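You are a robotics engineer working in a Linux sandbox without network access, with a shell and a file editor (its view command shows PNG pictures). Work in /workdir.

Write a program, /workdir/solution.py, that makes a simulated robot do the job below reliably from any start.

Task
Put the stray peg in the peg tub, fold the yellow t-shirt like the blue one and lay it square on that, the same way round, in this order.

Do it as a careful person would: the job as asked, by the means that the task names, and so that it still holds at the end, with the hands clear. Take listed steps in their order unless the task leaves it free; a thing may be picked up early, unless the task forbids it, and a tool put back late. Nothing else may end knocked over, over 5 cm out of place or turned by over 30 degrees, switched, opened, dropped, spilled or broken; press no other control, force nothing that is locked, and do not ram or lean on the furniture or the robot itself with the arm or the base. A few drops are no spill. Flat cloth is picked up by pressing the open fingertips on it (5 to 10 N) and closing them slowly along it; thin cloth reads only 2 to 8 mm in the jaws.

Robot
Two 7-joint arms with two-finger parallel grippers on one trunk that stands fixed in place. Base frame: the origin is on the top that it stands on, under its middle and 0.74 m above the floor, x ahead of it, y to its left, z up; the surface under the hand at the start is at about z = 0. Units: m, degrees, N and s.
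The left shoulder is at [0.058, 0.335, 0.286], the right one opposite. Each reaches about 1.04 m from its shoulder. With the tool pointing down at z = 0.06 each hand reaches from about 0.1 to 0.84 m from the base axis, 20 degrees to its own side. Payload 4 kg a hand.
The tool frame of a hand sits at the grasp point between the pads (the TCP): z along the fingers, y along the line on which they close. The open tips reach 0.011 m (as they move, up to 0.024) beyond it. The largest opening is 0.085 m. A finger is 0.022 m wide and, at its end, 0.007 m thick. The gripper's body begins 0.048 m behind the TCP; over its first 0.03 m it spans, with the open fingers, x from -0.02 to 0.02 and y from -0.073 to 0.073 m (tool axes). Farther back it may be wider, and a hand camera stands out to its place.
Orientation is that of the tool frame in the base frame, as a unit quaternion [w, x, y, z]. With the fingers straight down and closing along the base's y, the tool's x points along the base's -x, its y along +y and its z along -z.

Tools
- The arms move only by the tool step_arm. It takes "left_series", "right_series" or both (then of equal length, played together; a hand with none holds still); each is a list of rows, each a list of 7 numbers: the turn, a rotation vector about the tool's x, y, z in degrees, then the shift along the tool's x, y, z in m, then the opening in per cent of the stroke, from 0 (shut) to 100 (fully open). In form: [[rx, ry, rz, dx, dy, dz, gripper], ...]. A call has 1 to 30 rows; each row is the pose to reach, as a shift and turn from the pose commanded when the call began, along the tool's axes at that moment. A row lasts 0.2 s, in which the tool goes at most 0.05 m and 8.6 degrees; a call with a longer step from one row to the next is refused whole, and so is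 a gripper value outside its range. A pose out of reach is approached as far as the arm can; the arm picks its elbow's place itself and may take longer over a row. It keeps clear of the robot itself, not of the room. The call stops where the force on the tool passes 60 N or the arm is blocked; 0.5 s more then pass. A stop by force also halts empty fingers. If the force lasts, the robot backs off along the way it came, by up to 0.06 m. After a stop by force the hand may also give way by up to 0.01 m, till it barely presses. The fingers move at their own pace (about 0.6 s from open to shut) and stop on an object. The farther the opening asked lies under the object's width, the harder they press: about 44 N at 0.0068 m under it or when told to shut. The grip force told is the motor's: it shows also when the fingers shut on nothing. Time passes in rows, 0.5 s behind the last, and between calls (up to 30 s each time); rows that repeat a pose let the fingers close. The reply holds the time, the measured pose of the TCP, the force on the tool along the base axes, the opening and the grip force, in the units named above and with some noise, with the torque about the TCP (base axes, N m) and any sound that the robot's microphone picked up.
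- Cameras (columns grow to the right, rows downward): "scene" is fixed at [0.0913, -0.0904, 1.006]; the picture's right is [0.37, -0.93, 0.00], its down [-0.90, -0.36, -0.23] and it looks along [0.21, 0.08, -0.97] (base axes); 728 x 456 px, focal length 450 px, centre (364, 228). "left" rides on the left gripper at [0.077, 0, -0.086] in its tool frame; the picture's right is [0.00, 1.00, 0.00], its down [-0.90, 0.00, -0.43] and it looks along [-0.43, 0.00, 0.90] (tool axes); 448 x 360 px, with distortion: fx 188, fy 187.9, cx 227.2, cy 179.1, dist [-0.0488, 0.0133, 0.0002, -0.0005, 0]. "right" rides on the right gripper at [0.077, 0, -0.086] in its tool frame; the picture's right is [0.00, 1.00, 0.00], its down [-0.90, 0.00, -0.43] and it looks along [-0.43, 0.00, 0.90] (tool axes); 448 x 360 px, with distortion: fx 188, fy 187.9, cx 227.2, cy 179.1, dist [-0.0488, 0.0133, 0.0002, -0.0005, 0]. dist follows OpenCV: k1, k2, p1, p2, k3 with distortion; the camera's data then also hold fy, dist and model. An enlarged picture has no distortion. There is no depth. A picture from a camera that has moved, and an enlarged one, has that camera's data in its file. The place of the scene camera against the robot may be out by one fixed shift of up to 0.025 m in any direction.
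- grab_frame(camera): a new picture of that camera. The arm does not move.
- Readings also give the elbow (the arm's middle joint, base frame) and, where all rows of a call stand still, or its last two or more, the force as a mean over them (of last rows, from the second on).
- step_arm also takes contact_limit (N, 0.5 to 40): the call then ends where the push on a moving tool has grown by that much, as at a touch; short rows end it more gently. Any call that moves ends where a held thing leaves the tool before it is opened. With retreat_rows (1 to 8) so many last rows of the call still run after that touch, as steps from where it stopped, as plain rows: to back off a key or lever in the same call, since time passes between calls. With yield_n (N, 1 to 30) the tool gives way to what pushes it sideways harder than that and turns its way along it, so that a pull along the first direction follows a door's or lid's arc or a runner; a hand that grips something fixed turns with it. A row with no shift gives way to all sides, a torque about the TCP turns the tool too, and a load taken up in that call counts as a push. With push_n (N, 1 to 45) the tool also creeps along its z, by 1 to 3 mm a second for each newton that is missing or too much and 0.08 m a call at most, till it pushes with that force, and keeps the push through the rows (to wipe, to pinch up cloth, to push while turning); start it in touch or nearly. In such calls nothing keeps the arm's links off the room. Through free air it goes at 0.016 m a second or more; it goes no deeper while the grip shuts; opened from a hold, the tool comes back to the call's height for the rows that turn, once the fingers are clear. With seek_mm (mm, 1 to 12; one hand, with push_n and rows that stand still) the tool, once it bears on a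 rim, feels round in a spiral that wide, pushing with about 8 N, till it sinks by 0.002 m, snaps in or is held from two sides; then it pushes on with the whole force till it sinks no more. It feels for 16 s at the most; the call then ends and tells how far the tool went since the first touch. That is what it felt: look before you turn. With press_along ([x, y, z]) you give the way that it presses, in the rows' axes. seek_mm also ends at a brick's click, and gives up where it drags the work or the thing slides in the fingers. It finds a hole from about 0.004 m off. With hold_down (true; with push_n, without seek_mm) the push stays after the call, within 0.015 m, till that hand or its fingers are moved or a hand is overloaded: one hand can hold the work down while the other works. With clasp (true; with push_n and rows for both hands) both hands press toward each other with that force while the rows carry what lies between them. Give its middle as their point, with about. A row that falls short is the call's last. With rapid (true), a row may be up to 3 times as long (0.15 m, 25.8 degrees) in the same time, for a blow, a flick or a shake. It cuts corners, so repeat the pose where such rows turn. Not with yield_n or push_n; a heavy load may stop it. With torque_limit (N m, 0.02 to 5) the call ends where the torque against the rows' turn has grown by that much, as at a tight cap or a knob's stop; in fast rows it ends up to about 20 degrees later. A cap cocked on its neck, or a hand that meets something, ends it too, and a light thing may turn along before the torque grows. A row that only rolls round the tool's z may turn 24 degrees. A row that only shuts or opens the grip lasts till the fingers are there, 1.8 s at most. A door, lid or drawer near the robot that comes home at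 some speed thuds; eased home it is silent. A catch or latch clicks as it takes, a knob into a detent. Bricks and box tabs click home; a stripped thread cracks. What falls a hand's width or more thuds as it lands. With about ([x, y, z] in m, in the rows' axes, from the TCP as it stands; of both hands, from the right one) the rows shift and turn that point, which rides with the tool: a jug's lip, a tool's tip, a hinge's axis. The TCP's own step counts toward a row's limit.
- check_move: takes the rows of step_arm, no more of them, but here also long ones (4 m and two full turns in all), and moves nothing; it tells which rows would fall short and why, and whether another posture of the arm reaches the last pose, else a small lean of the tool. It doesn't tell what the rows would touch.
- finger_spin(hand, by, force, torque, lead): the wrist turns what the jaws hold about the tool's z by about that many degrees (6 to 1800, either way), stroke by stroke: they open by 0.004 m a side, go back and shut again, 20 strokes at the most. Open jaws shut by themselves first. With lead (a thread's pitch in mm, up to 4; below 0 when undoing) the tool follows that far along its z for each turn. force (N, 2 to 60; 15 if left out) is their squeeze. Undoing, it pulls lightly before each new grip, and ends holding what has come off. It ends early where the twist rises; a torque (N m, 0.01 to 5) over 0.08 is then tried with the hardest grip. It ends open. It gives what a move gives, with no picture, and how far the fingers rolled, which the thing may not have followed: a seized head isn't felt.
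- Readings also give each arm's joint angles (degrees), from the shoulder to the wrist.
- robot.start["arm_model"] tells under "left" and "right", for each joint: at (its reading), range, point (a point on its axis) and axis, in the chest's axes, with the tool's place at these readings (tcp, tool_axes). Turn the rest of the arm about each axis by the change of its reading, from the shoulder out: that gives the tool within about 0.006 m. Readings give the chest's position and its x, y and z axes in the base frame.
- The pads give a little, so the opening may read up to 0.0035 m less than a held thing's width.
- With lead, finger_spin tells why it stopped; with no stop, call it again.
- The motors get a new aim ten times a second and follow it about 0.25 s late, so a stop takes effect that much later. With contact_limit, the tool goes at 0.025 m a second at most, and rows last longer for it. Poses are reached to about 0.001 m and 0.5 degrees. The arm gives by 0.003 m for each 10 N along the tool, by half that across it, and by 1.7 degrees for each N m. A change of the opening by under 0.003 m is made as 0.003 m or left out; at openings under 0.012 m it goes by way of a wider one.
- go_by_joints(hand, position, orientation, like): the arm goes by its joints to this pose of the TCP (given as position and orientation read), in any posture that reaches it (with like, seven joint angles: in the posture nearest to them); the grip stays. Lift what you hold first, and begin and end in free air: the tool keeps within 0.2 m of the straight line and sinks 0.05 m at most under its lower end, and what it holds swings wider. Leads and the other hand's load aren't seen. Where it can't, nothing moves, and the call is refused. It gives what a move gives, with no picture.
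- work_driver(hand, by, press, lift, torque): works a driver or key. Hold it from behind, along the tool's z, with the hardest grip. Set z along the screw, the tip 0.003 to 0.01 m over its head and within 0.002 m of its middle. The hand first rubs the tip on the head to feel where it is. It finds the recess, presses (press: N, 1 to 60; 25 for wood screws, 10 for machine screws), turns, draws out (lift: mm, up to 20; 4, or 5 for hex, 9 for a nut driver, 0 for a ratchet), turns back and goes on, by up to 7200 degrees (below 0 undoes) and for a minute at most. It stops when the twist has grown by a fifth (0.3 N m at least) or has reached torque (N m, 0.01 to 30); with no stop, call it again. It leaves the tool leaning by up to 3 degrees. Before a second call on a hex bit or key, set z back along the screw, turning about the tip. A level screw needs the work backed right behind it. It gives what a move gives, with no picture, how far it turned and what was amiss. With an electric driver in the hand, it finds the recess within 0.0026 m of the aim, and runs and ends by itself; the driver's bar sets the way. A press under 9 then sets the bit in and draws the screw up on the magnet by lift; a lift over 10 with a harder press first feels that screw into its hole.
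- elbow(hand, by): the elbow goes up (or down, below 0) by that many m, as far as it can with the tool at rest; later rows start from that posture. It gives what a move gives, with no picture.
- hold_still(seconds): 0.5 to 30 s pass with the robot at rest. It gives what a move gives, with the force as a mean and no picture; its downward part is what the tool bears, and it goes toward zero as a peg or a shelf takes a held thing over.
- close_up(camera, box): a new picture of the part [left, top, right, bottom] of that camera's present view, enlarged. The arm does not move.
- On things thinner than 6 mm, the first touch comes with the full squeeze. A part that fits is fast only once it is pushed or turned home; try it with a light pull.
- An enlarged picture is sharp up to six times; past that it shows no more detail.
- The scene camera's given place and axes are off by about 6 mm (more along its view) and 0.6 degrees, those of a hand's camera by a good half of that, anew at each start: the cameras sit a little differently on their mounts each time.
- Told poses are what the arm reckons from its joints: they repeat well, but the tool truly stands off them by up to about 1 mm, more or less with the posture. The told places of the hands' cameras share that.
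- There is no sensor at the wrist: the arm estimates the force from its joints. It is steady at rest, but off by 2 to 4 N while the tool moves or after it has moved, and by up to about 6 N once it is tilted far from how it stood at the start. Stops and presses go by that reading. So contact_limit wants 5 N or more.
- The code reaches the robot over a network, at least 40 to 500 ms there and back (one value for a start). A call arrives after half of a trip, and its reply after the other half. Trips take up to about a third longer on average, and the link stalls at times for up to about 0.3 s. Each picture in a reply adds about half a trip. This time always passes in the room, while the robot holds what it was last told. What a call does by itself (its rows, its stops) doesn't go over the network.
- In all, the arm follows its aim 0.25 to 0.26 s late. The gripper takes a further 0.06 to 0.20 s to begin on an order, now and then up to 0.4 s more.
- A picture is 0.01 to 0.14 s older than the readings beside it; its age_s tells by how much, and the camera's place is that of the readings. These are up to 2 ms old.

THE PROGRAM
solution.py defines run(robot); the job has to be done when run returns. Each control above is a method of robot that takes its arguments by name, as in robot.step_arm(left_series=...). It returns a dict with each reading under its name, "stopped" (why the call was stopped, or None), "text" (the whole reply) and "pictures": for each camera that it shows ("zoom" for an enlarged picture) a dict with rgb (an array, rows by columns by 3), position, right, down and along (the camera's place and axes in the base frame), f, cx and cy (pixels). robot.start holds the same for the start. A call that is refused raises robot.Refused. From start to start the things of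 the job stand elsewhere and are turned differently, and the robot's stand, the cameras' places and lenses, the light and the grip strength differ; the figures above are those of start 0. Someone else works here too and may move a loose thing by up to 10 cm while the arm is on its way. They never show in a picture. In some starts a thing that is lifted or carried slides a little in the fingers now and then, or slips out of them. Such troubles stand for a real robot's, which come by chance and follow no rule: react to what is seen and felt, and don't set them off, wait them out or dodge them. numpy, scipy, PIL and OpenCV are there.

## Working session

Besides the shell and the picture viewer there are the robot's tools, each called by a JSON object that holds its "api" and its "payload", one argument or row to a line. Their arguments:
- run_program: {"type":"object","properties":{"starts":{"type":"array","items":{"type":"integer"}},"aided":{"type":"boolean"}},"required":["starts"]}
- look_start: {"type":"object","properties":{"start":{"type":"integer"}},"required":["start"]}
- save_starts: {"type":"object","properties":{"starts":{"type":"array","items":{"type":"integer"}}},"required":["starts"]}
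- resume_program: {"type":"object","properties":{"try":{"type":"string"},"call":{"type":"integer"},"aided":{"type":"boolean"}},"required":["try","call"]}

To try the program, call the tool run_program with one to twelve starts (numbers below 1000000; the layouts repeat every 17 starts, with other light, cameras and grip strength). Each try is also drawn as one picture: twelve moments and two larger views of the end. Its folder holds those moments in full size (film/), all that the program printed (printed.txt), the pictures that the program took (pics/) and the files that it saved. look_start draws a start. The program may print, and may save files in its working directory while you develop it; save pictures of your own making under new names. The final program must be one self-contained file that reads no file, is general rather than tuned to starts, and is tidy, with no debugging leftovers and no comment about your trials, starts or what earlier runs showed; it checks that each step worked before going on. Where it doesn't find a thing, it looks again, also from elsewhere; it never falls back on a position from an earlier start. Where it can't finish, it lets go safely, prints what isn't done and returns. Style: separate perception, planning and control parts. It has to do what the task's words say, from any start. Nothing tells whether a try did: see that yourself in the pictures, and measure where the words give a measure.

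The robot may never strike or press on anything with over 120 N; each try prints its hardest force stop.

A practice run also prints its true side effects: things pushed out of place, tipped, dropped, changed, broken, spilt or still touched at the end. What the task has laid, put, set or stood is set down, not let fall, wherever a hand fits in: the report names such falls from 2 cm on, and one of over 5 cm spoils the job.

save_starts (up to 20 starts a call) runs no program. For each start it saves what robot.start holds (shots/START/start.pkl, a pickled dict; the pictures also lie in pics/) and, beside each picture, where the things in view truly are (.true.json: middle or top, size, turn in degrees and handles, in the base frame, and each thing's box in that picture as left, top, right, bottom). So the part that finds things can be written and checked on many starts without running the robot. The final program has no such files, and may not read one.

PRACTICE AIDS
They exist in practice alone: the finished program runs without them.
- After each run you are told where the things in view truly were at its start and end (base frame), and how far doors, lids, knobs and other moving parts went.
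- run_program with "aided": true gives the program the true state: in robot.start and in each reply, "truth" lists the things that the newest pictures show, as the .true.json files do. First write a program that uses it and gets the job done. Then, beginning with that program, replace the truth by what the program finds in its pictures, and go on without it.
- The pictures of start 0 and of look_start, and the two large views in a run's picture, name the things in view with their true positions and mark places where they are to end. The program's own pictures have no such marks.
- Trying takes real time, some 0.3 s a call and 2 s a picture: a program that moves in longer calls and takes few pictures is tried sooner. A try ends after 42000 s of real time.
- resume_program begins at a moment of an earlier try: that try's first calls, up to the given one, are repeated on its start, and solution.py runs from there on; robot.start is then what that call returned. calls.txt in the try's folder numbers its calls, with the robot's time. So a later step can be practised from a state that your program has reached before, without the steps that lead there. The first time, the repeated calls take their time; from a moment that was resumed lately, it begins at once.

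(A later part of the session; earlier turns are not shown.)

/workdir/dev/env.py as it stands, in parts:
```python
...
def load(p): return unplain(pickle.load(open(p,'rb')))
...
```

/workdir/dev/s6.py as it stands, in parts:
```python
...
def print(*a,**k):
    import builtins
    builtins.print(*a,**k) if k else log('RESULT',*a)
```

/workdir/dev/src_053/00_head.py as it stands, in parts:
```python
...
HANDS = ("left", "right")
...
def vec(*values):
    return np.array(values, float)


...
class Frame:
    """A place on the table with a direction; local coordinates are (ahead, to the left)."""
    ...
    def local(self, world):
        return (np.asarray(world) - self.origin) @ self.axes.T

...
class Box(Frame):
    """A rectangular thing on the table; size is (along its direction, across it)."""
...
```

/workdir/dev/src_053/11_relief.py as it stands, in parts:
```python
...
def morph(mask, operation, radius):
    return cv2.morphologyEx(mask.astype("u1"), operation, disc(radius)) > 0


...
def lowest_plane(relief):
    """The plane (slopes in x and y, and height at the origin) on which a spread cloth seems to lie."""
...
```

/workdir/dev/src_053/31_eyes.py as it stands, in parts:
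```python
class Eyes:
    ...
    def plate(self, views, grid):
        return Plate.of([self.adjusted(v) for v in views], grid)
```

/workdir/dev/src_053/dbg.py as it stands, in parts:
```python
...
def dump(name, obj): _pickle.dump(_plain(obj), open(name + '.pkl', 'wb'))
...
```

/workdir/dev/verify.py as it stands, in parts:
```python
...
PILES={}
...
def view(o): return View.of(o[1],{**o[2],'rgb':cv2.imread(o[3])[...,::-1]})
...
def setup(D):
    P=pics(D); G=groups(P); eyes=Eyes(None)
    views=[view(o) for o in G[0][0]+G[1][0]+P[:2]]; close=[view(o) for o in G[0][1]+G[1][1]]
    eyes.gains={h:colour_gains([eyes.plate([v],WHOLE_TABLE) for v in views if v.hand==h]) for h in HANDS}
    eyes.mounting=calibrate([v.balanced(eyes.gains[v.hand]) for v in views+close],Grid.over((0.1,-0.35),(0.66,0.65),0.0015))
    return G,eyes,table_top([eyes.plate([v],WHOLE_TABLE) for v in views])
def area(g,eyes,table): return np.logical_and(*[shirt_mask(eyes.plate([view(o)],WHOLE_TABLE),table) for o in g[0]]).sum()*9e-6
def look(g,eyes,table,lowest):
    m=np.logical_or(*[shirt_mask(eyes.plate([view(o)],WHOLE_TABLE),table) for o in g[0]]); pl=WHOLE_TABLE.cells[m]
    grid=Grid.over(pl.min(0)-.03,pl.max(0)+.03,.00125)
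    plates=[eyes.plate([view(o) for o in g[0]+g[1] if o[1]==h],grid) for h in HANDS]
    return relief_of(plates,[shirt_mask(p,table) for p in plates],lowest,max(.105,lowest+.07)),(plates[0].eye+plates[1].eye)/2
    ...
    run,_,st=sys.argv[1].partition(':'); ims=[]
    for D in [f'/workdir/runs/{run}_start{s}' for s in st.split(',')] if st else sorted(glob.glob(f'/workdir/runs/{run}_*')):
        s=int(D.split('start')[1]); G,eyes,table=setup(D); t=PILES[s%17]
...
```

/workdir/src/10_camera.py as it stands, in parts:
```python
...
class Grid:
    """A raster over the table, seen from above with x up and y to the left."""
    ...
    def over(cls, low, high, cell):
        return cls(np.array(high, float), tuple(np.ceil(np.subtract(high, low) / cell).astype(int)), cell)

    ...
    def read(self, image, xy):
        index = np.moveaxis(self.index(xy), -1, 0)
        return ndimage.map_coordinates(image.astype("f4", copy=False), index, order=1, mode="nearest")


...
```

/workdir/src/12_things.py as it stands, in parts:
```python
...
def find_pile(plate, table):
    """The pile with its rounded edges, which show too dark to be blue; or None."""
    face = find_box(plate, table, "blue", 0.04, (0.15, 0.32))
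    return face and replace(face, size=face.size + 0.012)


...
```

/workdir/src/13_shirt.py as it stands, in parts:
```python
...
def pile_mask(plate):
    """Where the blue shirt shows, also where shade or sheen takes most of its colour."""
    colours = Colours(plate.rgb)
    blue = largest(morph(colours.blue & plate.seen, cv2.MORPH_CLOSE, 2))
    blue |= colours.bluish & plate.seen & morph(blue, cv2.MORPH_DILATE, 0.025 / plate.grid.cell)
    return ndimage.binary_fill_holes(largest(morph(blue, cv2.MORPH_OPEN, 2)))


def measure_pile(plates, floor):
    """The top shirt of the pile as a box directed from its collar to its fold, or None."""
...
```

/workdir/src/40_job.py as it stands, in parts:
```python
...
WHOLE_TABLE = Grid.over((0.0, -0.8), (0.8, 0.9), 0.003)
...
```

```bash
cd /workdir/dev; python3 verify.py 054 | cut -c1-130; cd ..; for d in runs/053_* runs/055_*; do echo -n "${d#runs/} "; grep FINAL $d/printed.txt | tail -1 | cut -c1-170; done; for d in runs/053_* runs/055_*; do echo -n "${d#runs/} "; grep "PILE" $d/printed.txt | tail -1 | cut -c1-170; done
```

```text
306 edges mm [-2  7 14  2] size 9.0 12.0 len=0.3 wid=0.0 sid=0.5 squ=0.2 edg=0.5 wid=0.3 tur=0.2 sla=0.2 col=0.2 smo=0.6 | 2 2 2 9
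307 edges mm [-4  5 13 -6] size 9.0 20.0 len=0.3 wid=0.0 sid=0.7 squ=0.2 edg=0.5 wid=0.7 tur=0.0 sla=0.1 col=0.0 smo=0.5 | 2 2 6 8
308 edges mm [ -8   5   7 -10] size 12.0 17.0 len=0.3 wid=0.0 sid=0.6 squ=0.2 edg=0.4 wid=0.5 tur=0.4 sla=0.3 col=0.1 smo=0.5 | 3 
309 edges mm [ 4 10  5 -6] size 6.0 10.0 len=0.0 wid=0.2 sid=0.4 squ=0.3 edg=0.6 wid=0.1 tur=0.5 sla=0.3 col=0.4 smo=0.7 | 3 3 3 2
310 edges mm [14  9  9 -6] size -5.0 15.0 len=0.1 wid=0.1 sid=0.5 squ=0.3 edg=0.6 wid=0.4 tur=0.2 sla=0.3 col=0.6 smo=0.7 | 2 2 9 
311 edges mm [-1  6  9  0] size 6.0 9.0 len=0.3 wid=0.3 sid=0.6 squ=0.1 edg=0.3 wid=0.3 tur=0.0 sla=0.1 col=0.6 smo=0.7 | 2 2 2 10
312 edges mm [-1  8  1  4] size 8.0 -3.0 len=0.3 wid=0.5 sid=0.4 squ=0.1 edg=0.7 wid=0.3 tur=0.3 sla=0.0 col=0.0 smo=0.7 | 2 2 6 8
313 edges mm [0 8 4 3] size 8.0 1.0 len=0.3 wid=0.3 sid=0.4 squ=0.2 edg=0.5 wid=0.1 tur=0.1 sla=0.1 col=0.1 smo=0.6 | 3 2 8 9 9 13
314 edges mm [-13   0   8  -6] size 13.0 14.0 len=0.3 wid=0.2 sid=0.3 squ=0.3 edg=0.5 wid=0.4 tur=0.3 sla=0.4 col=0.1 smo=0.6 | 2 
315 edges mm [-5 10 10 -4] size 15.0 14.0 len=0.6 wid=0.0 sid=0.5 squ=0.3 edg=0.4 wid=0.4 tur=0.1 sla=0.3 col=0.3 smo=0.5 | 3 3 2 
316 edges mm [ 5  3 14  6] size -2.0 9.0 len=0.1 wid=0.1 sid=0.4 squ=0.3 edg=0.5 wid=0.2 tur=0.2 sla=0.1 col=0.1 smo=0.6 | 2 2 7 1
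317 edges mm [ -8  13  10 -10] size 21.0 20.0 len=0.6 wid=0.1 sid=0.7 squ=0.4 edg=0.9 wid=0.6 tur=0.6 sla=1.2 col=0.2 smo=0.6 | 2 
053_start245 053_start252 053_start255 053_start256 053_start257 053_start258 053_start262 053_start263 053_start264 053_start265 053_start266 053_start279 055_start317 055_start318 055_start319 055_start320 055_start321 055_start322 055_start331 055_start334 055_start335 055_start336 055_start338 055_start339 053_start245 053_start252 053_start255 053_start256 053_start257 053_start258 053_start262 053_start263 053_start264 053_start265 053_start266 053_start279 055_start317 055_start318 055_start319 055_start320 055_start321 055_start322 055_start331 055_start334 055_start335 055_start336 055_start338 055_start339 
```

```bash
cd /workdir; cat src/dbg.py | head -30; ls runs/055_start317 | head -20; cat dev/t76.py | head -30; cat dev/t68.py | head -30
```

```text
import time as _time, pickle as _pickle
_T0 = _time.time(); _log = open('log.txt', 'w')
def log(*a): print(*a, file=_log, flush=True)
def note(s, hs):
    st = s.state
    extra = [l for l in st['text'].split('\n') if 'as much as was asked' not in l and not l.startswith(('time', 'left_', 'right_', 'chest', 'left joints', 'right joints', 'stops so', 'hardest press'))]
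    log(f"  [{st['time']:.1f} {_time.time()-_T0:.0f}s]", *[f"| {h[0]} {np.round(s.position(h),3)} s{s.aim[h].side:.0f} l{np.round(s.aim[h].lean)} d{np.round((s.position(h)-s.aim[h].p)*1000)} g{s.gap(h)*1000:.1f} F{st[h+'_contact_force']} e{st[h+'_elbow'][1]:.2f}" for h in hs], *(['\n    >>', extra, [st[h+'_joint angles'] for h in hs]] if extra else []))
import dataclasses as _dc
def _plain(o):
    if _dc.is_dataclass(o): return {'__c': type(o).__name__, **{f.name: _plain(getattr(o, f.name)) for f in _dc.fields(o)}}
    if isinstance(o, dict): return {k: _plain(v) for k, v in o.items()}
    if isinstance(o, (list, tuple)): return [_plain(v) for v in o]
    if isinstance(o, np.ndarray) and o.ndim == 3 and o.shape[2] == 3 and o.size > 9000: return np.clip(o + .5, 0, 255).astype('u1')
    return o
def dump(name, obj): _pickle.dump(_plain(obj), open(name + '.pkl', 'wb'))
_N = [0]; _TRUTH = {}
class Spy:
    def __init__(s, r): s._r = r
    def __getattr__(s, k):
        f = getattr(s._r, k)
        if k not in ('grab_frame', 'close_up'): return f
        def g(**kw):
            r = f(**kw)
            for t in r.get('truth', []):
                if 'centre' in t: _TRUTH[t['name']] = t
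            return r
        return g
def snapshot(job, plates, relief):
    _N[0] += 1; t = _TRUTH.get('yellow t-shirt', {})
    dump('look%02d' % _N[0], dict(plates=plates, relief=relief, layout=job.layout, truth=dict(_TRUTH), laid=job.laid, floor=job.floor, mounting=job.eyes.mounting, gains=job.eyes.gains, time=job.arms.state['time']))
calib.pkl
calls.txt
film
film.png
hold01.pkl
hold02.pkl
hold03.pkl
hold04.pkl
hold05.pkl
hold06.pkl
hold07.pkl
hold08.pkl
hold09.pkl
log.txt
look01.pkl
look02.pkl
look03.pkl
look04.pkl
look05.pkl
look06.pkl
"""width through the steps"""
import re,glob,sys,numpy as np
np.set_printoptions(precision=2,suppress=True,linewidth=200)
rows=[]
for run in sys.argv[1:]:
 for D in sorted(glob.glob(f'/workdir/runs/{run}_*')):
  r={}
  for l in open(D+'/log.txt'):
    W=[int(a)-int(b) for a,b in re.findall(r' (-?\d+)/(-?\d+)',l)]
    if l.startswith('HALF'): r={'w':int(l.split()[2])}
    if l.startswith('STRIP'): r['s']=np.median(W[1:5]); r['smax']=max(W[:5])
    if l.startswith('PACKET'): r['p']=np.median(W); r['pmax']=max(W); r['plen']=np.ptp([float(x) for x in re.search(r'\[(.*?)\]',l)[1].split()])*1000
    if l.startswith('FINAL'):
        rows.append([r['w'],r['s'],r['smax'],r['p'],r['pmax'],np.median(W),max(W),r['plen'],np.ptp([float(x) for x in re.search(r'\[(.*?)\]',l)[1].split()])*1000])
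        if run==sys.argv[-1]: print(D[-3:],np.round(rows[-1]).astype(int))
R=np.array(rows); print('wider strip stripmax packet packetmax final finalmax plen flen',len(R)); print(R.mean(0),R.std(0),R.min(0),R.max(0),sep='\n')
for a,b in((0,1),(0,6),(1,6),(2,6),(4,6),(1,5),(7,8)):
    c=np.polyfit(R[:,a],R[:,b],1); print(a,b,c,(R[:,b]-np.polyval(c,R[:,a])).std().round(1))
"""all finals of a run"""
from t33 import *
import re
VERB[0]=False
ims=[]
for run in sys.argv[1:]:
 for D in sorted(glob.glob(f'/workdir/runs/{run}_*')):
  for part in open(D+'/log.txt').read().split('LOOK ')[1:]:
    if 'FINAL' not in part: continue
    d=load(D+'/look%02d.pkl'%int(part.split()[0])); R=d['relief']
    t=d['truth'].get('folded blue t-shirt'); F=Frame(vec(*t['centre'][:2]),t['yaw']-90) if t else d['layout'].pile
    a,b,px=upright(R,F,size=(240,280),mid=0,hm=.06,cell=.0011)
    cv2.polylines(a,[np.array([px(F.world((x*.1145,y*.0945))) for x,y in((1,1),(1,-1),(-1,-1),(-1,1))])],True,(255,255,255),1)
    cv2.putText(a,D.split('start')[1],(4,16),0,.55,(255,255,255),1); ims.append(a)
ims+=[ims[0]*0]*(-len(ims)%6)
cv2.imwrite('/workdir/pics/a.png',np.vstack([np.hstack(ims[i:i+6]) for i in range(0,len(ims),6)]))
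```

```bash
cd /workdir/dev; cat > t80.py <<'E'
"""pile as measured against the truth; ends of the final shirt"""
from verify import *
import re
rows=[]
for D in sorted(glob.glob('/workdir/runs/05[35]_*')):
    s=int(D.split('start')[1]); t=PILES[s%17]; F=Frame(vec(*t['centre'][:2]),t['yaw']-90)
    p=load(D+'/pile.pkl'); L=open(D+'/log.txt').read().split('\n'); out=[]
    for l in L:
        if l.startswith('STRIP'): st=re.search(r'\[(.*?)\]',l)[1]
        if l.startswith('PACKET'): pk=l.split('[')[0][7:]+re.search(r'\[(.*?)\]',l)[1]
        if l.startswith('FINAL'): out.append((st,pk,re.search(r'\[(.*?)\]',l)[1]))
    print(s,s%17,(F.local(p.origin)*1000).round(),round(p.angle-F.angle,1),(p.size*1000).round(),out[-1])
E
python3 t80.py
```

```text
Traceback (most recent call last):
  File "/workdir/dev/t80.py", line 2, in <module>
    from verify import *
  File "/workdir/dev/verify.py", line 2, in <module>
    from t33 import *
  File "/workdir/dev/t33.py", line 3, in <module>
    run,_,st=sys.argv[1].partition(':'); ims=[];labs=[]
             ~~~~~~~~^^^
IndexError: list index out of range
```

```bash
cd /workdir/dev; python3 t80.py none
```

```text
245 7 [-0.  3.] 2.1 [230. 188.] ('-0.429 -0.002', '2.1 hid 0.007 -0.22   0.001', '-0.116  0.123')
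252 14 [ 6. -3.] -0.2 [226. 186.] ('-0.436  0.006', '-0.4 hid -inf -0.213  0.002', '-0.12   0.114')
255 0 [ 1. -0.] 0.9 [228. 190.] ('-0.437  0.004', '2.0 hid 0.005 -0.216  0.004', '-0.115  0.121')
256 1 [ 3. -2.] 1.1 [227. 189.] ('-0.434  0.005', '0.1 hid 0.008 -0.216 -0.001', '-0.125  0.116')
257 2 [2. 1.] 1.5 [232. 191.] ('-0.446 -0.004', '-0.9 hid -0.002 -0.221 -0.006', '-0.111  0.117')
258 3 [ 3. -1.] 0.8 [228. 190.] ('-0.435  0.002', '1.2 hid 0.003 -0.22   0.006', '-0.118  0.121')
262 7 [2. 2.] 1.5 [229. 187.] ('-0.429  0.01 ', '-2.5 hid 0.012 -0.212  0.013', '-0.117  0.121')
263 8 [ 1. -1.] 1.0 [229. 190.] ('-0.43  -0.018', '1.2 hid 0.007 -0.214  0.012', '-0.124  0.116')
264 9 [3. 0.] 1.0 [229. 189.] ('-0.433  0.004', '0.3 hid -inf -0.218  0.002', '-0.127  0.118')
265 10 [1. 1.] 0.9 [229. 191.] ('-0.435  0.005', '-0.3 hid 0.002 -0.219  0.004', '-0.114  0.121')
266 11 [10.  0.] 0.8 [227. 191.] ('-0.428 -0.04 ', '-3.7 hid 0.015 -0.209  0.014', '-0.117  0.12 ')
279 7 [-0.  2.] 0.5 [230. 189.] ('-0.434  0.007', '-2.8 hid 0.007 -0.21   0.008', '-0.124  0.116')
317 11 [ 1. -0.] 1.2 [227. 190.] ('-0.425 -0.042', '-1.3 hid 0.015 -0.201  0.019', '-0.111  0.121')
318 12 [ 1. -0.] 0.6 [229. 191.] ('-0.426  0.008', '1.7 hid -inf -0.223  0.005', '-0.119  0.121')
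319 13 [ 4. -5.] 0.4 [232. 194.] ('-0.438  0.006', '-0.3 hid -inf -0.216 -0.001', '-0.117  0.111')
320 14 [ 4. -2.] 1.1 [227. 188.] ('-0.427  0.006', '-0.2 hid -inf -0.226  0.004', '-0.118  0.12 ')
321 15 [1. 0.] 1.0 [227. 189.] ('-0.434  0.005', '-0.1 hid 0.005 -0.216 -0.002', '-0.118  0.117')
322 16 [ 0. -1.] 0.6 [230. 192.] ('-0.435  0.01 ', '-1.4 hid -inf -0.215 -0.003', '-0.104  0.114')
331 8 [ 2. -1.] 0.0 [229. 191.] ('-0.43  -0.031', '0.4 hid 0.008 -0.216  0.007', '-0.122  0.115')
334 11 [ 1. -2.] 1.2 [227. 190.] ('-0.428 -0.046', '1.1 hid 0.012 -0.205  0.008', '-0.104  0.122')
335 12 [ 1. -1.] 0.8 [229. 190.] ('-0.425  0.007', '-0.6 hid -inf -0.219  0.005', '-0.118  0.114')
336 13 [ 1. -1.] 1.0 [230. 191.] ('-0.439  0.01 ', '0.4 hid -inf -0.221  0.007', '-0.13   0.112')
338 15 [ 2. -0.] 1.2 [229. 191.] ('-0.437  0.008', '-1.6 hid 0.000 -0.216  0.005', '-0.117  0.119')
339 16 [ 1. -3.] 1.2 [227. 188.] ('-0.429  0.001', '-1.9 hid -inf -0.218 -0.004', '-0.108  0.123')
```

```bash
cd /workdir/dev; cat > t81.py <<'E'
"""t81.py RUN[:starts]: pile as the unaided program measured it, against the truth"""
from verify import *
run,_,st=sys.argv[1].partition(':'); ims=[]
for D in [f'/workdir/runs/{run}_start{s}' for s in st.split(',')] if st else sorted(glob.glob(f'/workdir/runs/{run}_*')):
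    s=int(D.split('start')[1]); G,eyes,table=setup(D); t=PILES[s%17]
    F=Box(vec(*t['centre'][:2]),t['yaw']-90,vec(.229,.189),.042)
    areas=[area(g,eyes,table) for g in G]
    floor=lowest_plane(look([g for g,a in zip(G,areas) if a>.088][-1],eyes,table,-.015)[0])
    g=G[-2]; grid=Grid.over(F.origin-.22,F.origin+.22,.00125)
    plates=[eyes.plate([view(o) for o in g[0]+g[1] if o[1]==h],grid) for h in HANDS]
    p=measure_pile(plates,floor)
    pickle.dump(([(q.rgb,q.seen,q.eye) for q in plates],floor,F.origin,F.angle),open(f'/tmp/pile_{s}.pkl','wb'))
    print(s,s%17,(F.local(p.origin)*1000).round(),round(p.angle-F.angle,1),(p.size*1000).round(),round(p.top,3),floor.round(4))
    for q in plates:
        a=np.clip(q.rgb*1.8,0,255).astype('u1')[...,::-1].copy(); m=pile_mask(q)
        a[m&~morph(m,cv2.MORPH_ERODE,1)]=(0,0,255); cv2.putText(a,str(s),(4,16),0,.55,(255,255,255),1); ims.append(a[:350,:350])
ims+=[ims[0]*0]*(-len(ims)%4)
cv2.imwrite('/workdir/pics/a.png',np.vstack([np.hstack(ims[i:i+4]) for i in range(0,len(ims),4)]))
E
python3 t81.py 056; python3 t81.py 054; python3 t81.py 056:346,348,350,351
```

```text
340 0 [1. 1.] 0.6 [229. 190.] 0.04 [-0.003 -0.     0.004]
341 1 [ 2. -1.] 0.8 [228. 191.] 0.04 [ 0.009  0.004 -0.003]
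342 2 [2. 1.] 0.4 [230. 191.] 0.039 [-0.002  0.003  0.003]
343 3 [ 2. -0.] 1.1 [229. 189.] 0.042 [ 0.001  0.007 -0.001]
344 4 [ 4. -1.] -0.5 [228. 189.] 0.039 [-0.009 -0.003 -0.001]
345 5 [ 2. -1.] 0.8 [228. 189.] 0.039 [ 0.004  0.001 -0.007]
346 6 [3. 0.] 0.6 [230. 191.] 0.039 [ 0.004  0.002 -0.003]
347 7 [2. 1.] 0.6 [229. 190.] 0.038 [-0.001  0.001 -0.001]
348 8 [ 2. -2.] 0.3 [226. 188.] 0.041 [ 0.003  0.003 -0.008]
349 9 [2. 1.] 0.6 [230. 190.] 0.041 [-0.005  0.001 -0.001]
350 10 [ 3. -1.] 0.2 [228. 189.] 0.041 [ 0.006  0.002 -0.007]
351 11 [12. -4.] -1.1 [227. 189.] 0.039 [-0.002  0.006 -0.01 ]
306 0 [2. 1.] 0.6 [229. 191.] 0.042 [-0.002  0.004  0.003]
307 1 [1. 0.] 0.5 [230. 191.] 0.037 [0.003 0.003 0.001]
308 2 [ 2. -1.] 0.4 [230. 191.] 0.039 [-0.    -0.001  0.001]
309 3 [3. 1.] 1.2 [229. 190.] 0.044 [ 0.004  0.011 -0.007]
310 4 [ 4. -2.] 0.1 [226. 185.] 0.042 [-0.     0.011 -0.009]
311 5 [ 3. -1.] 0.3 [228. 190.] 0.039 [ 0.003 -0.002 -0.004]
312 6 [2. 0.] 0.6 [229. 191.] 0.043 [ 0.005  0.005 -0.003]
313 7 [1. 1.] 0.7 [228. 189.] 0.04 [-0.001  0.006 -0.004]
314 8 [2. 0.] 0.4 [228. 190.] 0.041 [ 0.013  0.004 -0.006]
315 9 [3. 0.] 0.3 [230. 190.] 0.038 [-0.     0.001  0.001]
316 10 [ 3. -0.] 0.3 [227. 189.] 0.041 [ 0.003  0.003 -0.004]
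317 11 [0. 1.] 1.6 [228. 190.] 0.039 [ 0.007  0.003 -0.002]
346 6 [3. 0.] 0.6 [230. 191.] 0.039 [ 0.004  0.002 -0.003]
348 8 [ 2. -2.] 0.3 [226. 188.] 0.041 [ 0.003  0.003 -0.008]
350 10 [ 3. -1.] 0.2 [228. 189.] 0.041 [ 0.006  0.002 -0.007]
351 11 [12. -4.] -1.1 [227. 189.] 0.039 [-0.002  0.006 -0.01 ]
```

View /workdir/pics/a.png

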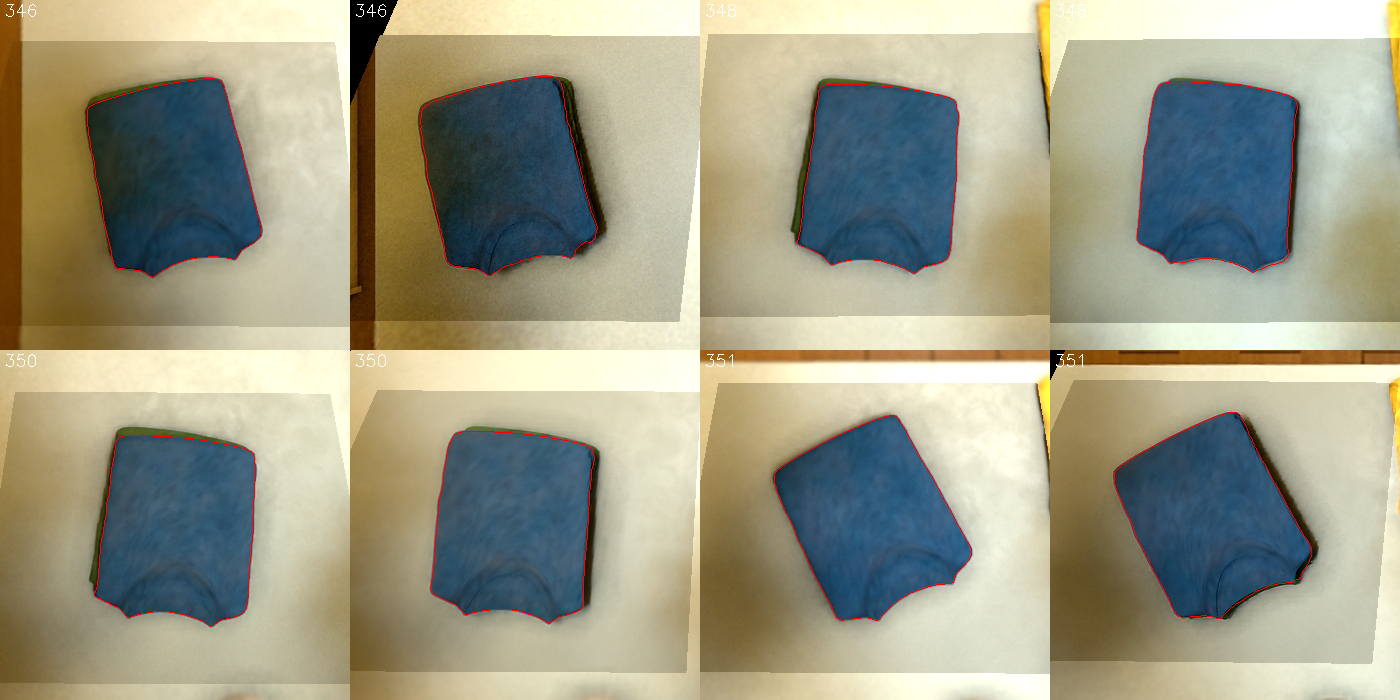

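```bash
cd /workdir/dev; cat > t82.py <<'E'
"""how far the blue and green shirts truly moved in aided runs"""
from verify import *
for D in sorted(glob.glob('/workdir/runs/05[0135]_*')):
    s=int(D.split('start')[1]); seq=[]
    for f in sorted(glob.glob(D+'/look*.pkl')):
        T=pickle.load(open(f,'rb'))['truth']
        v=tuple((tuple(np.round(T[n]['centre'][:2],3).tolist()),round(T[n]['yaw'])) if n in T else None for n in ('folded blue t-shirt','folded green t-shirt'))
        if not seq or seq[-1][1]!=v: seq.append((f[-6:-4],v))
    if len(seq)>1: print(D[-12:],s%17,seq)
E
python3 t82.py none; cat > t83.py <<'E'
from verify import *
D='/workdir/runs/056_start351'; G,eyes,table=setup(D); t=PILES[351%17]; F=Frame(vec(*t['centre'][:2]),t['yaw']-90)
for k,g in enumerate(G):
    b=find_pile(eyes.plate([view(g[0][0])],WHOLE_TABLE),table)
    print(k,g[0][0][3][-13:],b and ((F.local(b.origin)*1000).round(),(b.size*1000).round()))
E
python3 t83.py none
```

```text
051_start147 11 [('01', (((0.324, 0.46), 118), ((0.322, 0.471), 116))), ('04', (((0.33, 0.461), 116), ((0.322, 0.471), 116)))]
051_start164 11 [('01', (((0.324, 0.46), 118), ((0.322, 0.471), 116))), ('04', (((0.325, 0.46), 117), ((0.322, 0.471), 116)))]
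051_start277 5 [('01', (((0.443, 0.5), 72), ((0.448, 0.506), 69))), ('09', (((0.443, 0.5), 71), ((0.448, 0.506), 69)))]
053_start266 11 [('01', (((0.324, 0.46), 118), ((0.322, 0.471), 116))), ('05', (((0.332, 0.464), 118), ((0.322, 0.471), 116)))]
055_start318 12 [('01', (((0.44, 0.26), 108), ((0.438, 0.264), 105))), ('19', (((0.442, 0.26), 108), ((0.439, 0.265), 106)))]
055_start319 13 [('01', (((0.316, 0.39), 76), ((0.32, 0.4), 74))), ('42', (((0.319, 0.385), 76), ((0.32, 0.4), 74)))]
0 /003_left.png None
1 /012_left.png (array([ 6., -8.]), array([222., 185.]))
2 /018_left.png (array([ 1., -7.]), array([222., 185.]))
3 /036_left.png (array([ 4., -5.]), array([219., 183.]))
4 /057_left.png (array([ 3., -7.]), array([227., 187.]))
5 /075_left.png (array([ 3., -5.]), array([222., 184.]))
6 /093_left.png (array([ 3., -6.]), array([222., 183.]))
7 /108_left.png (array([ 6., -8.]), array([224., 186.]))
8 /124_left.png (array([15., -8.]), array([222., 185.]))
9 /140_left.png (array([15., -8.]), array([221., 186.]))
10 /146_left.png (array([18., -4.]), array([220., 188.]))
11 /159_left.png (array([ 15., -10.]), array([220., 185.]))
12 /172_left.png (array([16., -8.]), array([219., 185.]))
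13 /188_left.png (array([15., -9.]), array([220., 184.]))
14 /193_left.png (array([18., -4.]), array([220., 189.]))
15 /208_left.png None
```

{"api": "run_program", "payload": {
  "starts": [352,353,354,355,356,357,358,359,360,361,362,363]
}}

```text
start 352: the program ran to its end; ended at 303 s after 149 calls; force stops 0; side effects: none; picture: runs/057_start352/film.png
truly, at the start (base frame, m): stray peg middle [0.337, -0.089, 0.005], turned 159.0 degrees; peg tub top [0.538, -0.273, 0.004], turned 118.0 degrees; yellow t-shirt middle [0.424, 0.049, 0.022], its own corners (two of the hem, then the upper outer ends) [[0.476, 0.047, 0.005], [0.456, 0.041, 0.002], [0.395, 0.111, 0.001], [0.496, -0.042, 0.001]], the middle of its top edge [0.37, 0.012, 0.002], 23% lying open; peg tub middle [0.538, -0.273, 0.02], turned 118.0 degrees; folded blue t-shirt middle [0.44, 0.26, 0.031], turned 108.0 degrees; folded green t-shirt middle [0.438, 0.264, 0.01], turned 105.0 degrees
truly, at the end (base frame, m): stray peg middle [0.54, -0.277, 0.009], turned 117.0 degrees; peg tub top [0.538, -0.273, 0.004], turned 118.0 degrees; yellow t-shirt middle [0.454, 0.265, 0.055], its own corners (two of the hem, then the upper outer ends) [[0.381, 0.201, 0.049], [0.347, 0.294, 0.044], [0.442, 0.218, 0.06], [0.404, 0.296, 0.051]], the middle of its top edge [0.339, 0.241, 0.043], 28% lying open
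Done: the peg is in the tub and the yellow t-shirt lies folded on the blue one.

start 353: the program ran to its end; ended at 296 s after 162 calls; force stops 0; side effects: none; picture: runs/057_start353/film.png
truly, at the start (base frame, m): stray peg middle [0.368, -0.136, 0.005], turned 58.0 degrees; peg tub top [0.406, -0.301, 0.004], turned 75.0 degrees; yellow t-shirt middle [0.422, 0.146, 0.022], its own corners (two of the hem, then the upper outer ends) [[0.47, 0.167, 0.005], [0.455, 0.153, 0.002], [0.371, 0.191, 0.001], [0.526, 0.094, 0.001]], the middle of its top edge [0.389, 0.09, 0.002], 23% lying open; peg tub middle [0.406, -0.301, 0.02], turned 75.0 degrees; folded blue t-shirt middle [0.316, 0.39, 0.031], turned 76.0 degrees; folded green t-shirt middle [0.32, 0.4, 0.01], turned 74.0 degrees
truly, at the end (base frame, m): stray peg middle [0.404, -0.308, 0.009], turned 74.0 degrees; peg tub top [0.406, -0.301, 0.004], turned 75.0 degrees; yellow t-shirt middle [0.328, 0.388, 0.057], its own corners (two of the hem, then the upper outer ends) [[0.242, 0.36, 0.049], [0.278, 0.446, 0.049], [0.272, 0.364, 0.068], [0.273, 0.42, 0.05]], the middle of its top edge [0.208, 0.419, 0.043], 28% lying open
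Done: the peg is in the tub and the yellow t-shirt lies folded on the blue one.

start 354: the program ran to its end; ended at 1107 s after 587 calls; force stops 0; side effects: none; picture: runs/057_start354/film.png
truly, at the start (base frame, m): stray peg middle [0.267, 0.062, 0.005], turned 72.0 degrees; peg tub top [0.454, -0.102, 0.004], turned 77.0 degrees; yellow t-shirt middle [0.401, 0.153, 0.022], its own corners (two of the hem, then the upper outer ends) [[0.446, 0.181, 0.005], [0.433, 0.165, 0.002], [0.344, 0.19, 0.001], [0.511, 0.116, 0.001]], the middle of its top edge [0.376, 0.093, 0.002], 23% lying open; peg tub middle [0.454, -0.102, 0.02], turned 77.0 degrees; folded blue t-shirt middle [0.306, 0.531, 0.031], turned 61.0 degrees; folded green t-shirt middle [0.313, 0.533, 0.01], turned 59.0 degrees
truly, at the end (base frame, m): stray peg middle [0.455, -0.106, 0.009], turned 77.0 degrees; peg tub top [0.454, -0.102, 0.004], turned 77.0 degrees; yellow t-shirt middle [0.32, 0.525, 0.057], its own corners (two of the hem, then the upper outer ends) [[0.198, 0.512, 0.046], [0.262, 0.611, 0.045], [0.286, 0.528, 0.051], [0.311, 0.561, 0.05]], the middle of its top edge [0.226, 0.592, 0.043], 28% lying open
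Done: the peg is in the tub and the yellow t-shirt lies folded on the blue one.

start 355: the program ran to its end; ended at 330 s after 146 calls; force stops 0; side effects: none; picture: runs/057_start355/film.png
truly, at the start (base frame, m): stray peg middle [0.281, -0.307, 0.005], turned 38.0 degrees; peg tub top [0.485, -0.406, 0.004], turned 90.0 degrees; yellow t-shirt middle [0.375, -0.073, 0.022], its own corners (two of the hem, then the upper outer ends) [[0.428, -0.072, 0.005], [0.408, -0.078, 0.002], [0.345, -0.012, 0.001], [0.451, -0.16, 0.001]], the middle of its top edge [0.323, -0.112, 0.002], 23% lying open; peg tub middle [0.485, -0.406, 0.02], turned 90.0 degrees; folded blue t-shirt middle [0.378, 0.251, 0.031], turned 123.0 degrees; folded green t-shirt middle [0.376, 0.262, 0.01], turned 121.0 degrees
truly, at the end (base frame, m): stray peg middle [0.485, -0.407, 0.009], turned 90.0 degrees; peg tub top [0.485, -0.406, 0.004], turned 90.0 degrees; yellow t-shirt middle [0.394, 0.256, 0.057], its own corners (two of the hem, then the upper outer ends) [[0.379, 0.196, 0.06], [0.311, 0.264, 0.048], [0.367, 0.205, 0.067], [0.336, 0.22, 0.06]], the middle of its top edge [0.287, 0.19, 0.043], 30% lying open
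Done: the peg is in the tub and the yellow t-shirt lies folded on the blue one.

start 356: the program ran to its end; ended at 307 s after 158 calls; force stops 0; side effects: none; picture: runs/057_start356/film.png
truly, at the start (base frame, m): stray peg middle [0.293, -0.005, 0.005], turned -109.0 degrees; peg tub top [0.39, -0.185, 0.004], turned 95.0 degrees; yellow t-shirt middle [0.357, 0.214, 0.022], its own corners (two of the hem, then the upper outer ends) [[0.408, 0.227, 0.005], [0.391, 0.216, 0.002], [0.313, 0.265, 0.001], [0.452, 0.148, 0.001]], the middle of its top edge [0.316, 0.163, 0.002], 23% lying open; peg tub middle [0.39, -0.185, 0.02], turned 95.0 degrees; folded blue t-shirt middle [0.394, 0.488, 0.031], turned 110.0 degrees; folded green t-shirt middle [0.392, 0.495, 0.01], turned 108.0 degrees
truly, at the end (base frame, m): stray peg middle [0.39, -0.183, 0.009], turned -84.0 degrees; peg tub top [0.39, -0.185, 0.004], turned 95.0 degrees; yellow t-shirt middle [0.421, 0.495, 0.058], its own corners (two of the hem, then the upper outer ends) [[0.385, 0.431, 0.048], [0.341, 0.502, 0.046], [0.356, 0.467, 0.056], [0.366, 0.465, 0.047]], the middle of its top edge [0.303, 0.444, 0.043], 28% lying open
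Done: the peg is in the tub and the yellow t-shirt lies folded on the blue one.

start 357: the program ran to its end; ended at 439 s after 209 calls; force stops 0; side effects: none; picture: runs/057_start357/film.png
truly, at the start (base frame, m): stray peg middle [0.174, -0.027, 0.005], turned 8.0 degrees; peg tub top [0.484, -0.132, 0.004], turned 73.0 degrees; yellow t-shirt middle [0.357, 0.125, 0.022], its own corners (two of the hem, then the upper outer ends) [[0.407, 0.113, 0.005], [0.387, 0.111, 0.002], [0.341, 0.191, 0.001], [0.409, 0.022, 0.001]], the middle of its top edge [0.296, 0.1, 0.002], 23% lying open; peg tub middle [0.484, -0.132, 0.02], turned 73.0 degrees; folded blue t-shirt middle [0.257, 0.454, 0.031], turned 88.0 degrees; folded green t-shirt middle [0.258, 0.465, 0.01], turned 86.0 degrees
truly, at the end (base frame, m): stray peg middle [0.484, -0.134, 0.009], turned 75.0 degrees; peg tub top [0.484, -0.132, 0.004], turned 73.0 degrees; yellow t-shirt middle [0.272, 0.456, 0.056], its own corners (two of the hem, then the upper outer ends) [[0.198, 0.411, 0.044], [0.209, 0.485, 0.048], [0.226, 0.426, 0.065], [0.22, 0.483, 0.052]], the middle of its top edge [0.15, 0.463, 0.043], 29% lying open
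Done: the peg is in the tub and the yellow t-shirt lies folded on the blue one.

start 358: the program ran to its end; ended at 288 s after 161 calls; force stops 0; side effects: none; picture: runs/057_start358/film.png
truly, at the start (base frame, m): stray peg middle [0.318, -0.033, 0.005], turned -45.0 degrees; peg tub top [0.473, -0.133, 0.004], turned 80.0 degrees; yellow t-shirt middle [0.33, 0.151, 0.022], its own corners (two of the hem, then the upper outer ends) [[0.383, 0.151, 0.005], [0.363, 0.145, 0.002], [0.3, 0.211, 0.001], [0.406, 0.063, 0.001]], the middle of its top edge [0.278, 0.112, 0.002], 23% lying open; peg tub middle [0.473, -0.133, 0.02], turned 80.0 degrees; folded blue t-shirt middle [0.307, 0.48, 0.031], turned 62.0 degrees; folded green t-shirt middle [0.314, 0.482, 0.01], turned 60.0 degrees
truly, at the end (base frame, m): stray peg middle [0.474, -0.128, 0.009], turned -101.0 degrees; peg tub top [0.473, -0.133, 0.004], turned 80.0 degrees; yellow t-shirt middle [0.324, 0.474, 0.054], its own corners (two of the hem, then the upper outer ends) [[0.241, 0.465, 0.047], [0.29, 0.549, 0.048], [0.254, 0.493, 0.054], [0.271, 0.528, 0.043]], the middle of its top edge [0.217, 0.539, 0.043], 31% lying open
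Done: the peg is in the tub and the yellow t-shirt lies folded on the blue one.

start 359: the program ran to its end; ended at 325 s after 178 calls; force stops 0; side effects: none; picture: runs/057_start359/film.png
truly, at the start (base frame, m): stray peg middle [0.154, -0.113, 0.005], turned -50.0 degrees; peg tub top [0.451, -0.191, 0.004], turned 109.0 degrees; yellow t-shirt middle [0.387, 0.171, 0.022], its own corners (two of the hem, then the upper outer ends) [[0.439, 0.171, 0.005], [0.419, 0.165, 0.002], [0.356, 0.232, 0.001], [0.461, 0.083, 0.001]], the middle of its top edge [0.334, 0.132, 0.002], 22% lying open; peg tub middle [0.451, -0.191, 0.02], turned 109.0 degrees; folded blue t-shirt middle [0.283, 0.395, 0.031], turned 105.0 degrees; folded green t-shirt middle [0.281, 0.397, 0.01], turned 102.0 degrees
truly, at the end (base frame, m): stray peg middle [0.451, -0.188, 0.009], turned -71.0 degrees; peg tub top [0.451, -0.191, 0.004], turned 109.0 degrees; yellow t-shirt middle [0.301, 0.403, 0.056], its own corners (two of the hem, then the upper outer ends) [[0.277, 0.379, 0.046], [0.216, 0.436, 0.047], [0.255, 0.359, 0.048], [0.232, 0.412, 0.043]], the middle of its top edge [0.17, 0.379, 0.044], 32% lying open
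Done: the peg is in the tub and the yellow t-shirt lies folded on the blue one.

start 360: the program ran to its end; ended at 344 s after 165 calls; force stops 0; side effects: none; picture: runs/057_start360/film.png
truly, at the start (base frame, m): stray peg middle [0.191, -0.005, 0.005], turned -140.0 degrees; peg tub top [0.424, -0.144, 0.004], turned 62.0 degrees; yellow t-shirt middle [0.331, 0.186, 0.022], its own corners (two of the hem, then the upper outer ends) [[0.381, 0.199, 0.005], [0.364, 0.188, 0.002], [0.286, 0.237, 0.001], [0.425, 0.119, 0.001]], the middle of its top edge [0.289, 0.136, 0.002], 23% lying open; peg tub middle [0.424, -0.144, 0.02], turned 62.0 degrees; folded blue t-shirt middle [0.363, 0.488, 0.031], turned 84.0 degrees; folded green t-shirt middle [0.366, 0.501, 0.01], turned 82.0 degrees
truly, at the end (base frame, m): stray peg middle [0.426, -0.142, 0.009], turned -118.0 degrees; peg tub top [0.424, -0.144, 0.004], turned 62.0 degrees; yellow t-shirt middle [0.376, 0.488, 0.058], its own corners (two of the hem, then the upper outer ends) [[0.281, 0.448, 0.049], [0.303, 0.545, 0.043], [0.316, 0.465, 0.069], [0.35, 0.507, 0.057]], the middle of its top edge [0.262, 0.497, 0.043], 27% lying open
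Done: the peg is in the tub and the yellow t-shirt lies folded on the blue one.

start 361: the program ran to its end; ended at 629 s after 299 calls; force stops 0; side effects: none; picture: runs/057_start361/film.png
truly, at the start (base frame, m): stray peg middle [0.272, -0.082, 0.005], turned 164.0 degrees; peg tub top [0.491, -0.127, 0.004], turned 92.0 degrees; yellow t-shirt middle [0.312, 0.137, 0.022], its own corners (two of the hem, then the upper outer ends) [[0.364, 0.137, 0.005], [0.344, 0.131, 0.002], [0.283, 0.199, 0.001], [0.385, 0.048, 0.001]], the middle of its top edge [0.258, 0.1, 0.002], 23% lying open; peg tub middle [0.491, -0.127, 0.02], turned 92.0 degrees
truly, at the end (base frame, m): stray peg middle [0.494, -0.131, 0.009], turned 91.0 degrees; peg tub top [0.491, -0.131, 0.004], turned 92.0 degrees; yellow t-shirt middle [0.281, 0.516, 0.058], its own corners (two of the hem, then the upper outer ends) [[0.202, 0.508, 0.043], [0.249, 0.6, 0.046], [0.228, 0.504, 0.064], [0.251, 0.564, 0.06]], the middle of its top edge [0.172, 0.566, 0.043], 28% lying open
Done: the peg is in the tub and the yellow t-shirt lies folded on the blue one.

start 362: the program ran to its end; ended at 364 s after 203 calls; force stops 0; side effects: none; picture: runs/057_start362/film.png
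truly, at the start (base frame, m): stray peg middle [0.254, -0.136, 0.005], turned -48.0 degrees; peg tub top [0.477, -0.192, 0.004], turned 79.0 degrees; yellow t-shirt middle [0.481, 0.109, 0.022], its own corners (two of the hem, then the upper outer ends) [[0.532, 0.1, 0.005], [0.512, 0.097, 0.002], [0.462, 0.174, 0.001], [0.54, 0.009, 0.001]], the middle of its top edge [0.422, 0.08, 0.002], 23% lying open; peg tub middle [0.477, -0.192, 0.02], turned 79.0 degrees
truly, at the end (base frame, m): stray peg middle [0.477, -0.193, 0.009], turned -102.0 degrees; peg tub top [0.478, -0.192, 0.004], turned 79.0 degrees; yellow t-shirt middle [0.453, 0.5, 0.057], its own corners (two of the hem, then the upper outer ends) [[0.359, 0.485, 0.052], [0.395, 0.575, 0.046], [0.394, 0.489, 0.067], [0.406, 0.544, 0.053]], the middle of its top edge [0.342, 0.541, 0.043], 29% lying open
Done: the peg is in the tub and the yellow t-shirt lies folded on the blue one.

start 363: the program ran to its end; ended at 278 s after 157 calls; force stops 0; side effects: none; picture: runs/057_start363/film.png
truly, at the start (base frame, m): stray peg middle [0.223, -0.012, 0.005], turned 88.0 degrees; peg tub top [0.451, -0.142, 0.004], turned 42.0 degrees; yellow t-shirt middle [0.434, 0.157, 0.022], its own corners (two of the hem, then the upper outer ends) [[0.48, 0.181, 0.005], [0.466, 0.167, 0.002], [0.379, 0.197, 0.001], [0.541, 0.114, 0.001]], the middle of its top edge [0.405, 0.098, 0.002], 23% lying open; peg tub middle [0.451, -0.142, 0.02], turned 42.0 degrees; folded blue t-shirt middle [0.37, 0.526, 0.031], turned 102.0 degrees; folded green t-shirt middle [0.368, 0.528, 0.01], turned 99.0 degrees
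truly, at the end (base frame, m): stray peg middle [0.449, -0.144, 0.009], turned 42.0 degrees; peg tub top [0.451, -0.142, 0.004], turned 42.0 degrees; yellow t-shirt middle [0.386, 0.53, 0.054], its own corners (two of the hem, then the upper outer ends) [[0.308, 0.48, 0.046], [0.309, 0.551, 0.046], [0.344, 0.484, 0.057], [0.31, 0.517, 0.046]], the middle of its top edge [0.27, 0.495, 0.043], 30% lying open
Done: the peg is in the tub and the yellow t-shirt lies folded on the blue one.
```

```bash
cd /workdir/dev; md5sum ../solution.py; python3 verify.py 057
```

```text
22115d17faf4a9b859f3f2efea7b9d82  ../solution.py
352 edges mm [-3  1  4  1] size 3.0 3.0 len=0.1 wid=0.2 sid=0.3 squ=0.3 edg=0.4 wid=0.0 tur=0.1 sla=0.0 col=0.0 smo=0.5 | 2 2 8 8 14 13 10 6 3 3 3
353 edges mm [1 5 1 2] size 5.0 -1.0 len=0.2 wid=0.3 sid=0.2 squ=0.2 edg=0.4 wid=0.2 tur=0.0 sla=0.4 col=0.2 smo=0.6 | 2 2 4 9 9 13 12 10 7 3 2 4
354 edges mm [ 7  8  9 -3] size 1.0 11.0 len=0.0 wid=0.1 sid=0.3 squ=0.3 edg=0.3 wid=0.3 tur=0.0 sla=0.0 col=0.4 smo=0.6 | 2 2 4 8 10 9 12 10 9 13 13 9 6 3 2 3 3 4 12 9 14 10 14 10 14 11 14 13 9 6 3 3 4 4 4 3 8 9 14 13 10 7 3 3 3
355 edges mm [ -6  12   1 -13] size 17.0 14.0 len=0.6 wid=0.1 sid=0.5 squ=0.2 edg=0.5 wid=0.3 tur=0.4 sla=0.3 col=0.4 smo=0.6 | 3 3 10 9 13 12 10 7 3 3 4
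356 edges mm [  1  12  -4 -13] size 11.0 9.0 len=0.3 wid=0.3 sid=0.6 squ=0.4 edg=0.6 wid=0.1 tur=0.4 sla=0.5 col=0.1 smo=0.7 | 3 2 9 9 10 13 12 10 7 3 3 4
357 edges mm [-1  7  2 -9] size 8.0 11.0 len=0.1 wid=0.0 sid=0.3 squ=0.4 edg=0.5 wid=0.1 tur=0.4 sla=0.4 col=0.0 smo=0.6 | 2 2 9 9 13 10 14 10 14 13 10 7 3 3 4
358 edges mm [-3 12 12 -9] size 15.0 20.0 len=0.5 wid=0.3 sid=0.5 squ=0.5 edg=0.5 wid=0.7 tur=0.1 sla=0.1 col=0.0 smo=0.6 | 2 2 9 8 10 13 11 10 6 3 3 4
359 edges mm [-10  12  14  -5] size 22.0 19.0 len=0.8 wid=0.3 sid=0.5 squ=0.3 edg=0.5 wid=0.6 tur=0.1 sla=0.3 col=0.2 smo=0.6 | 3 2 9 8 10 14 12 10 7 3 2 4
360 edges mm [ 5  2  3 -5] size -3.0 8.0 len=0.0 wid=0.2 sid=0.4 squ=0.2 edg=0.5 wid=0.1 tur=0.3 sla=0.0 col=0.1 smo=0.7 | 3 2 4 7 13 13 13 10 7 3 3 3
361 edges mm [ 5  3  4 -1] size -2.0 6.0 len=0.1 wid=0.4 sid=0.6 squ=0.1 edg=0.4 wid=0.0 tur=0.2 sla=0.0 col=0.1 smo=0.7 | 2 2 9 5 4 7 7 4 10 9 12 5 8 9 14 12 10 7 3 3 3
362 edges mm [-4  0  8 -4] size 4.0 12.0 len=0.1 wid=0.0 sid=0.4 squ=0.2 edg=0.4 wid=0.3 tur=0.1 sla=0.1 col=0.2 smo=0.6 | 2 2 8 9 10 13 10 13 13 10 7 3 3 4
363 edges mm [ -1  11   4 -15] size 12.0 20.0 len=0.3 wid=0.2 sid=0.6 squ=0.4 edg=0.5 wid=0.7 tur=0.3 sla=0.0 col=0.1 smo=0.6 | 2 2 7 9 10 14 13 10 7 3 3 3
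```

View /workdir/pics/a.png

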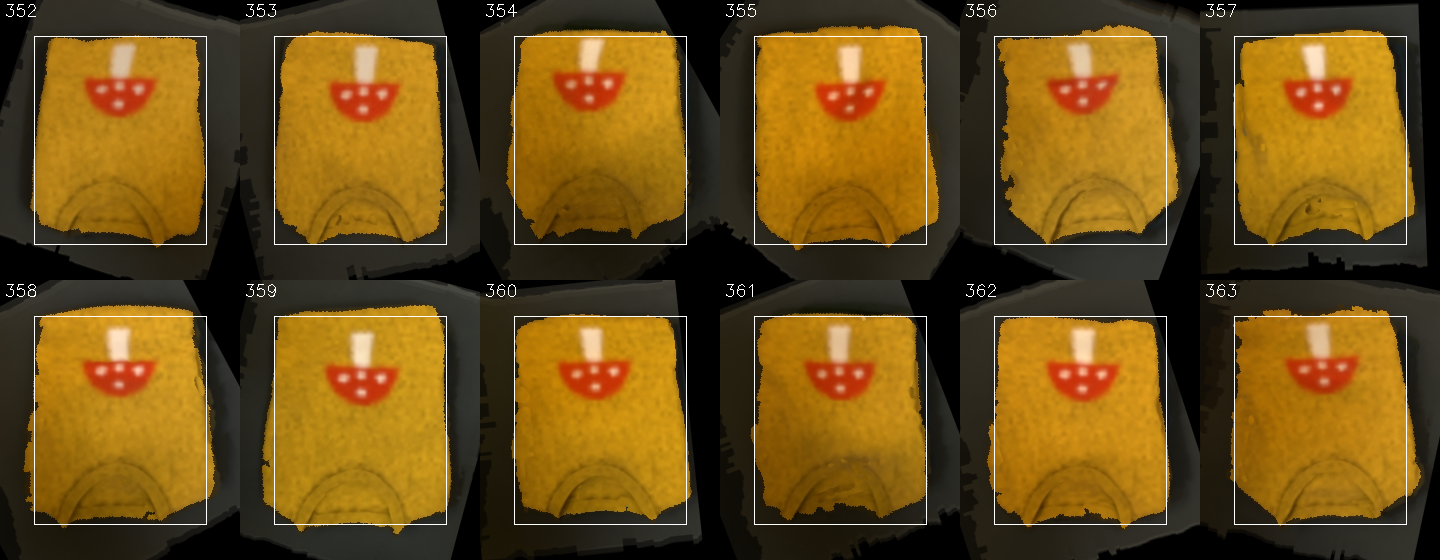

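```bash
cd /workdir; head -30 runs/057_start354/calls.txt | cut -c1-200; echo; cat runs/05[67]_*/calls.txt | sed -E 's/[-0-9.]+/N/g' | sort | uniq -c | sort -rn | head -20 | cut -c1-220
```

```text
1 1.1 s hold_still
2 3.3 s step_arm
3 3.4 s grab_frame
4 3.6 s grab_frame
5 3.9 s close_up
6 4.2 s close_up
7 7.0 s step_arm
8 9.1 s go_by_joints
9 14.6 s go_by_joints
10 14.7 s grab_frame
11 14.9 s grab_frame
12 15.2 s close_up
13 15.6 s close_up
14 20.9 s step_arm
15 22.7 s go_by_joints
16 22.9 s grab_frame
17 23.1 s grab_frame
18 24.6 s step_arm
19 24.7 s grab_frame
20 24.9 s grab_frame
21 25.3 s close_up
22 25.5 s close_up
23 28.6 s step_arm
24 28.7 s grab_frame
25 33.1 s step_arm
26 34.2 s step_arm
27 36.3 s step_arm
28 36.4 s grab_frame
29 37.6 s step_arm
30 39.2 s step_arm

   2283 N N s step_arm
   1015 N N s close_up
   1011 N N s grab_frame
    255 N N s check_move
    246 N N s go_by_joints
     24 N N s hold_still
```

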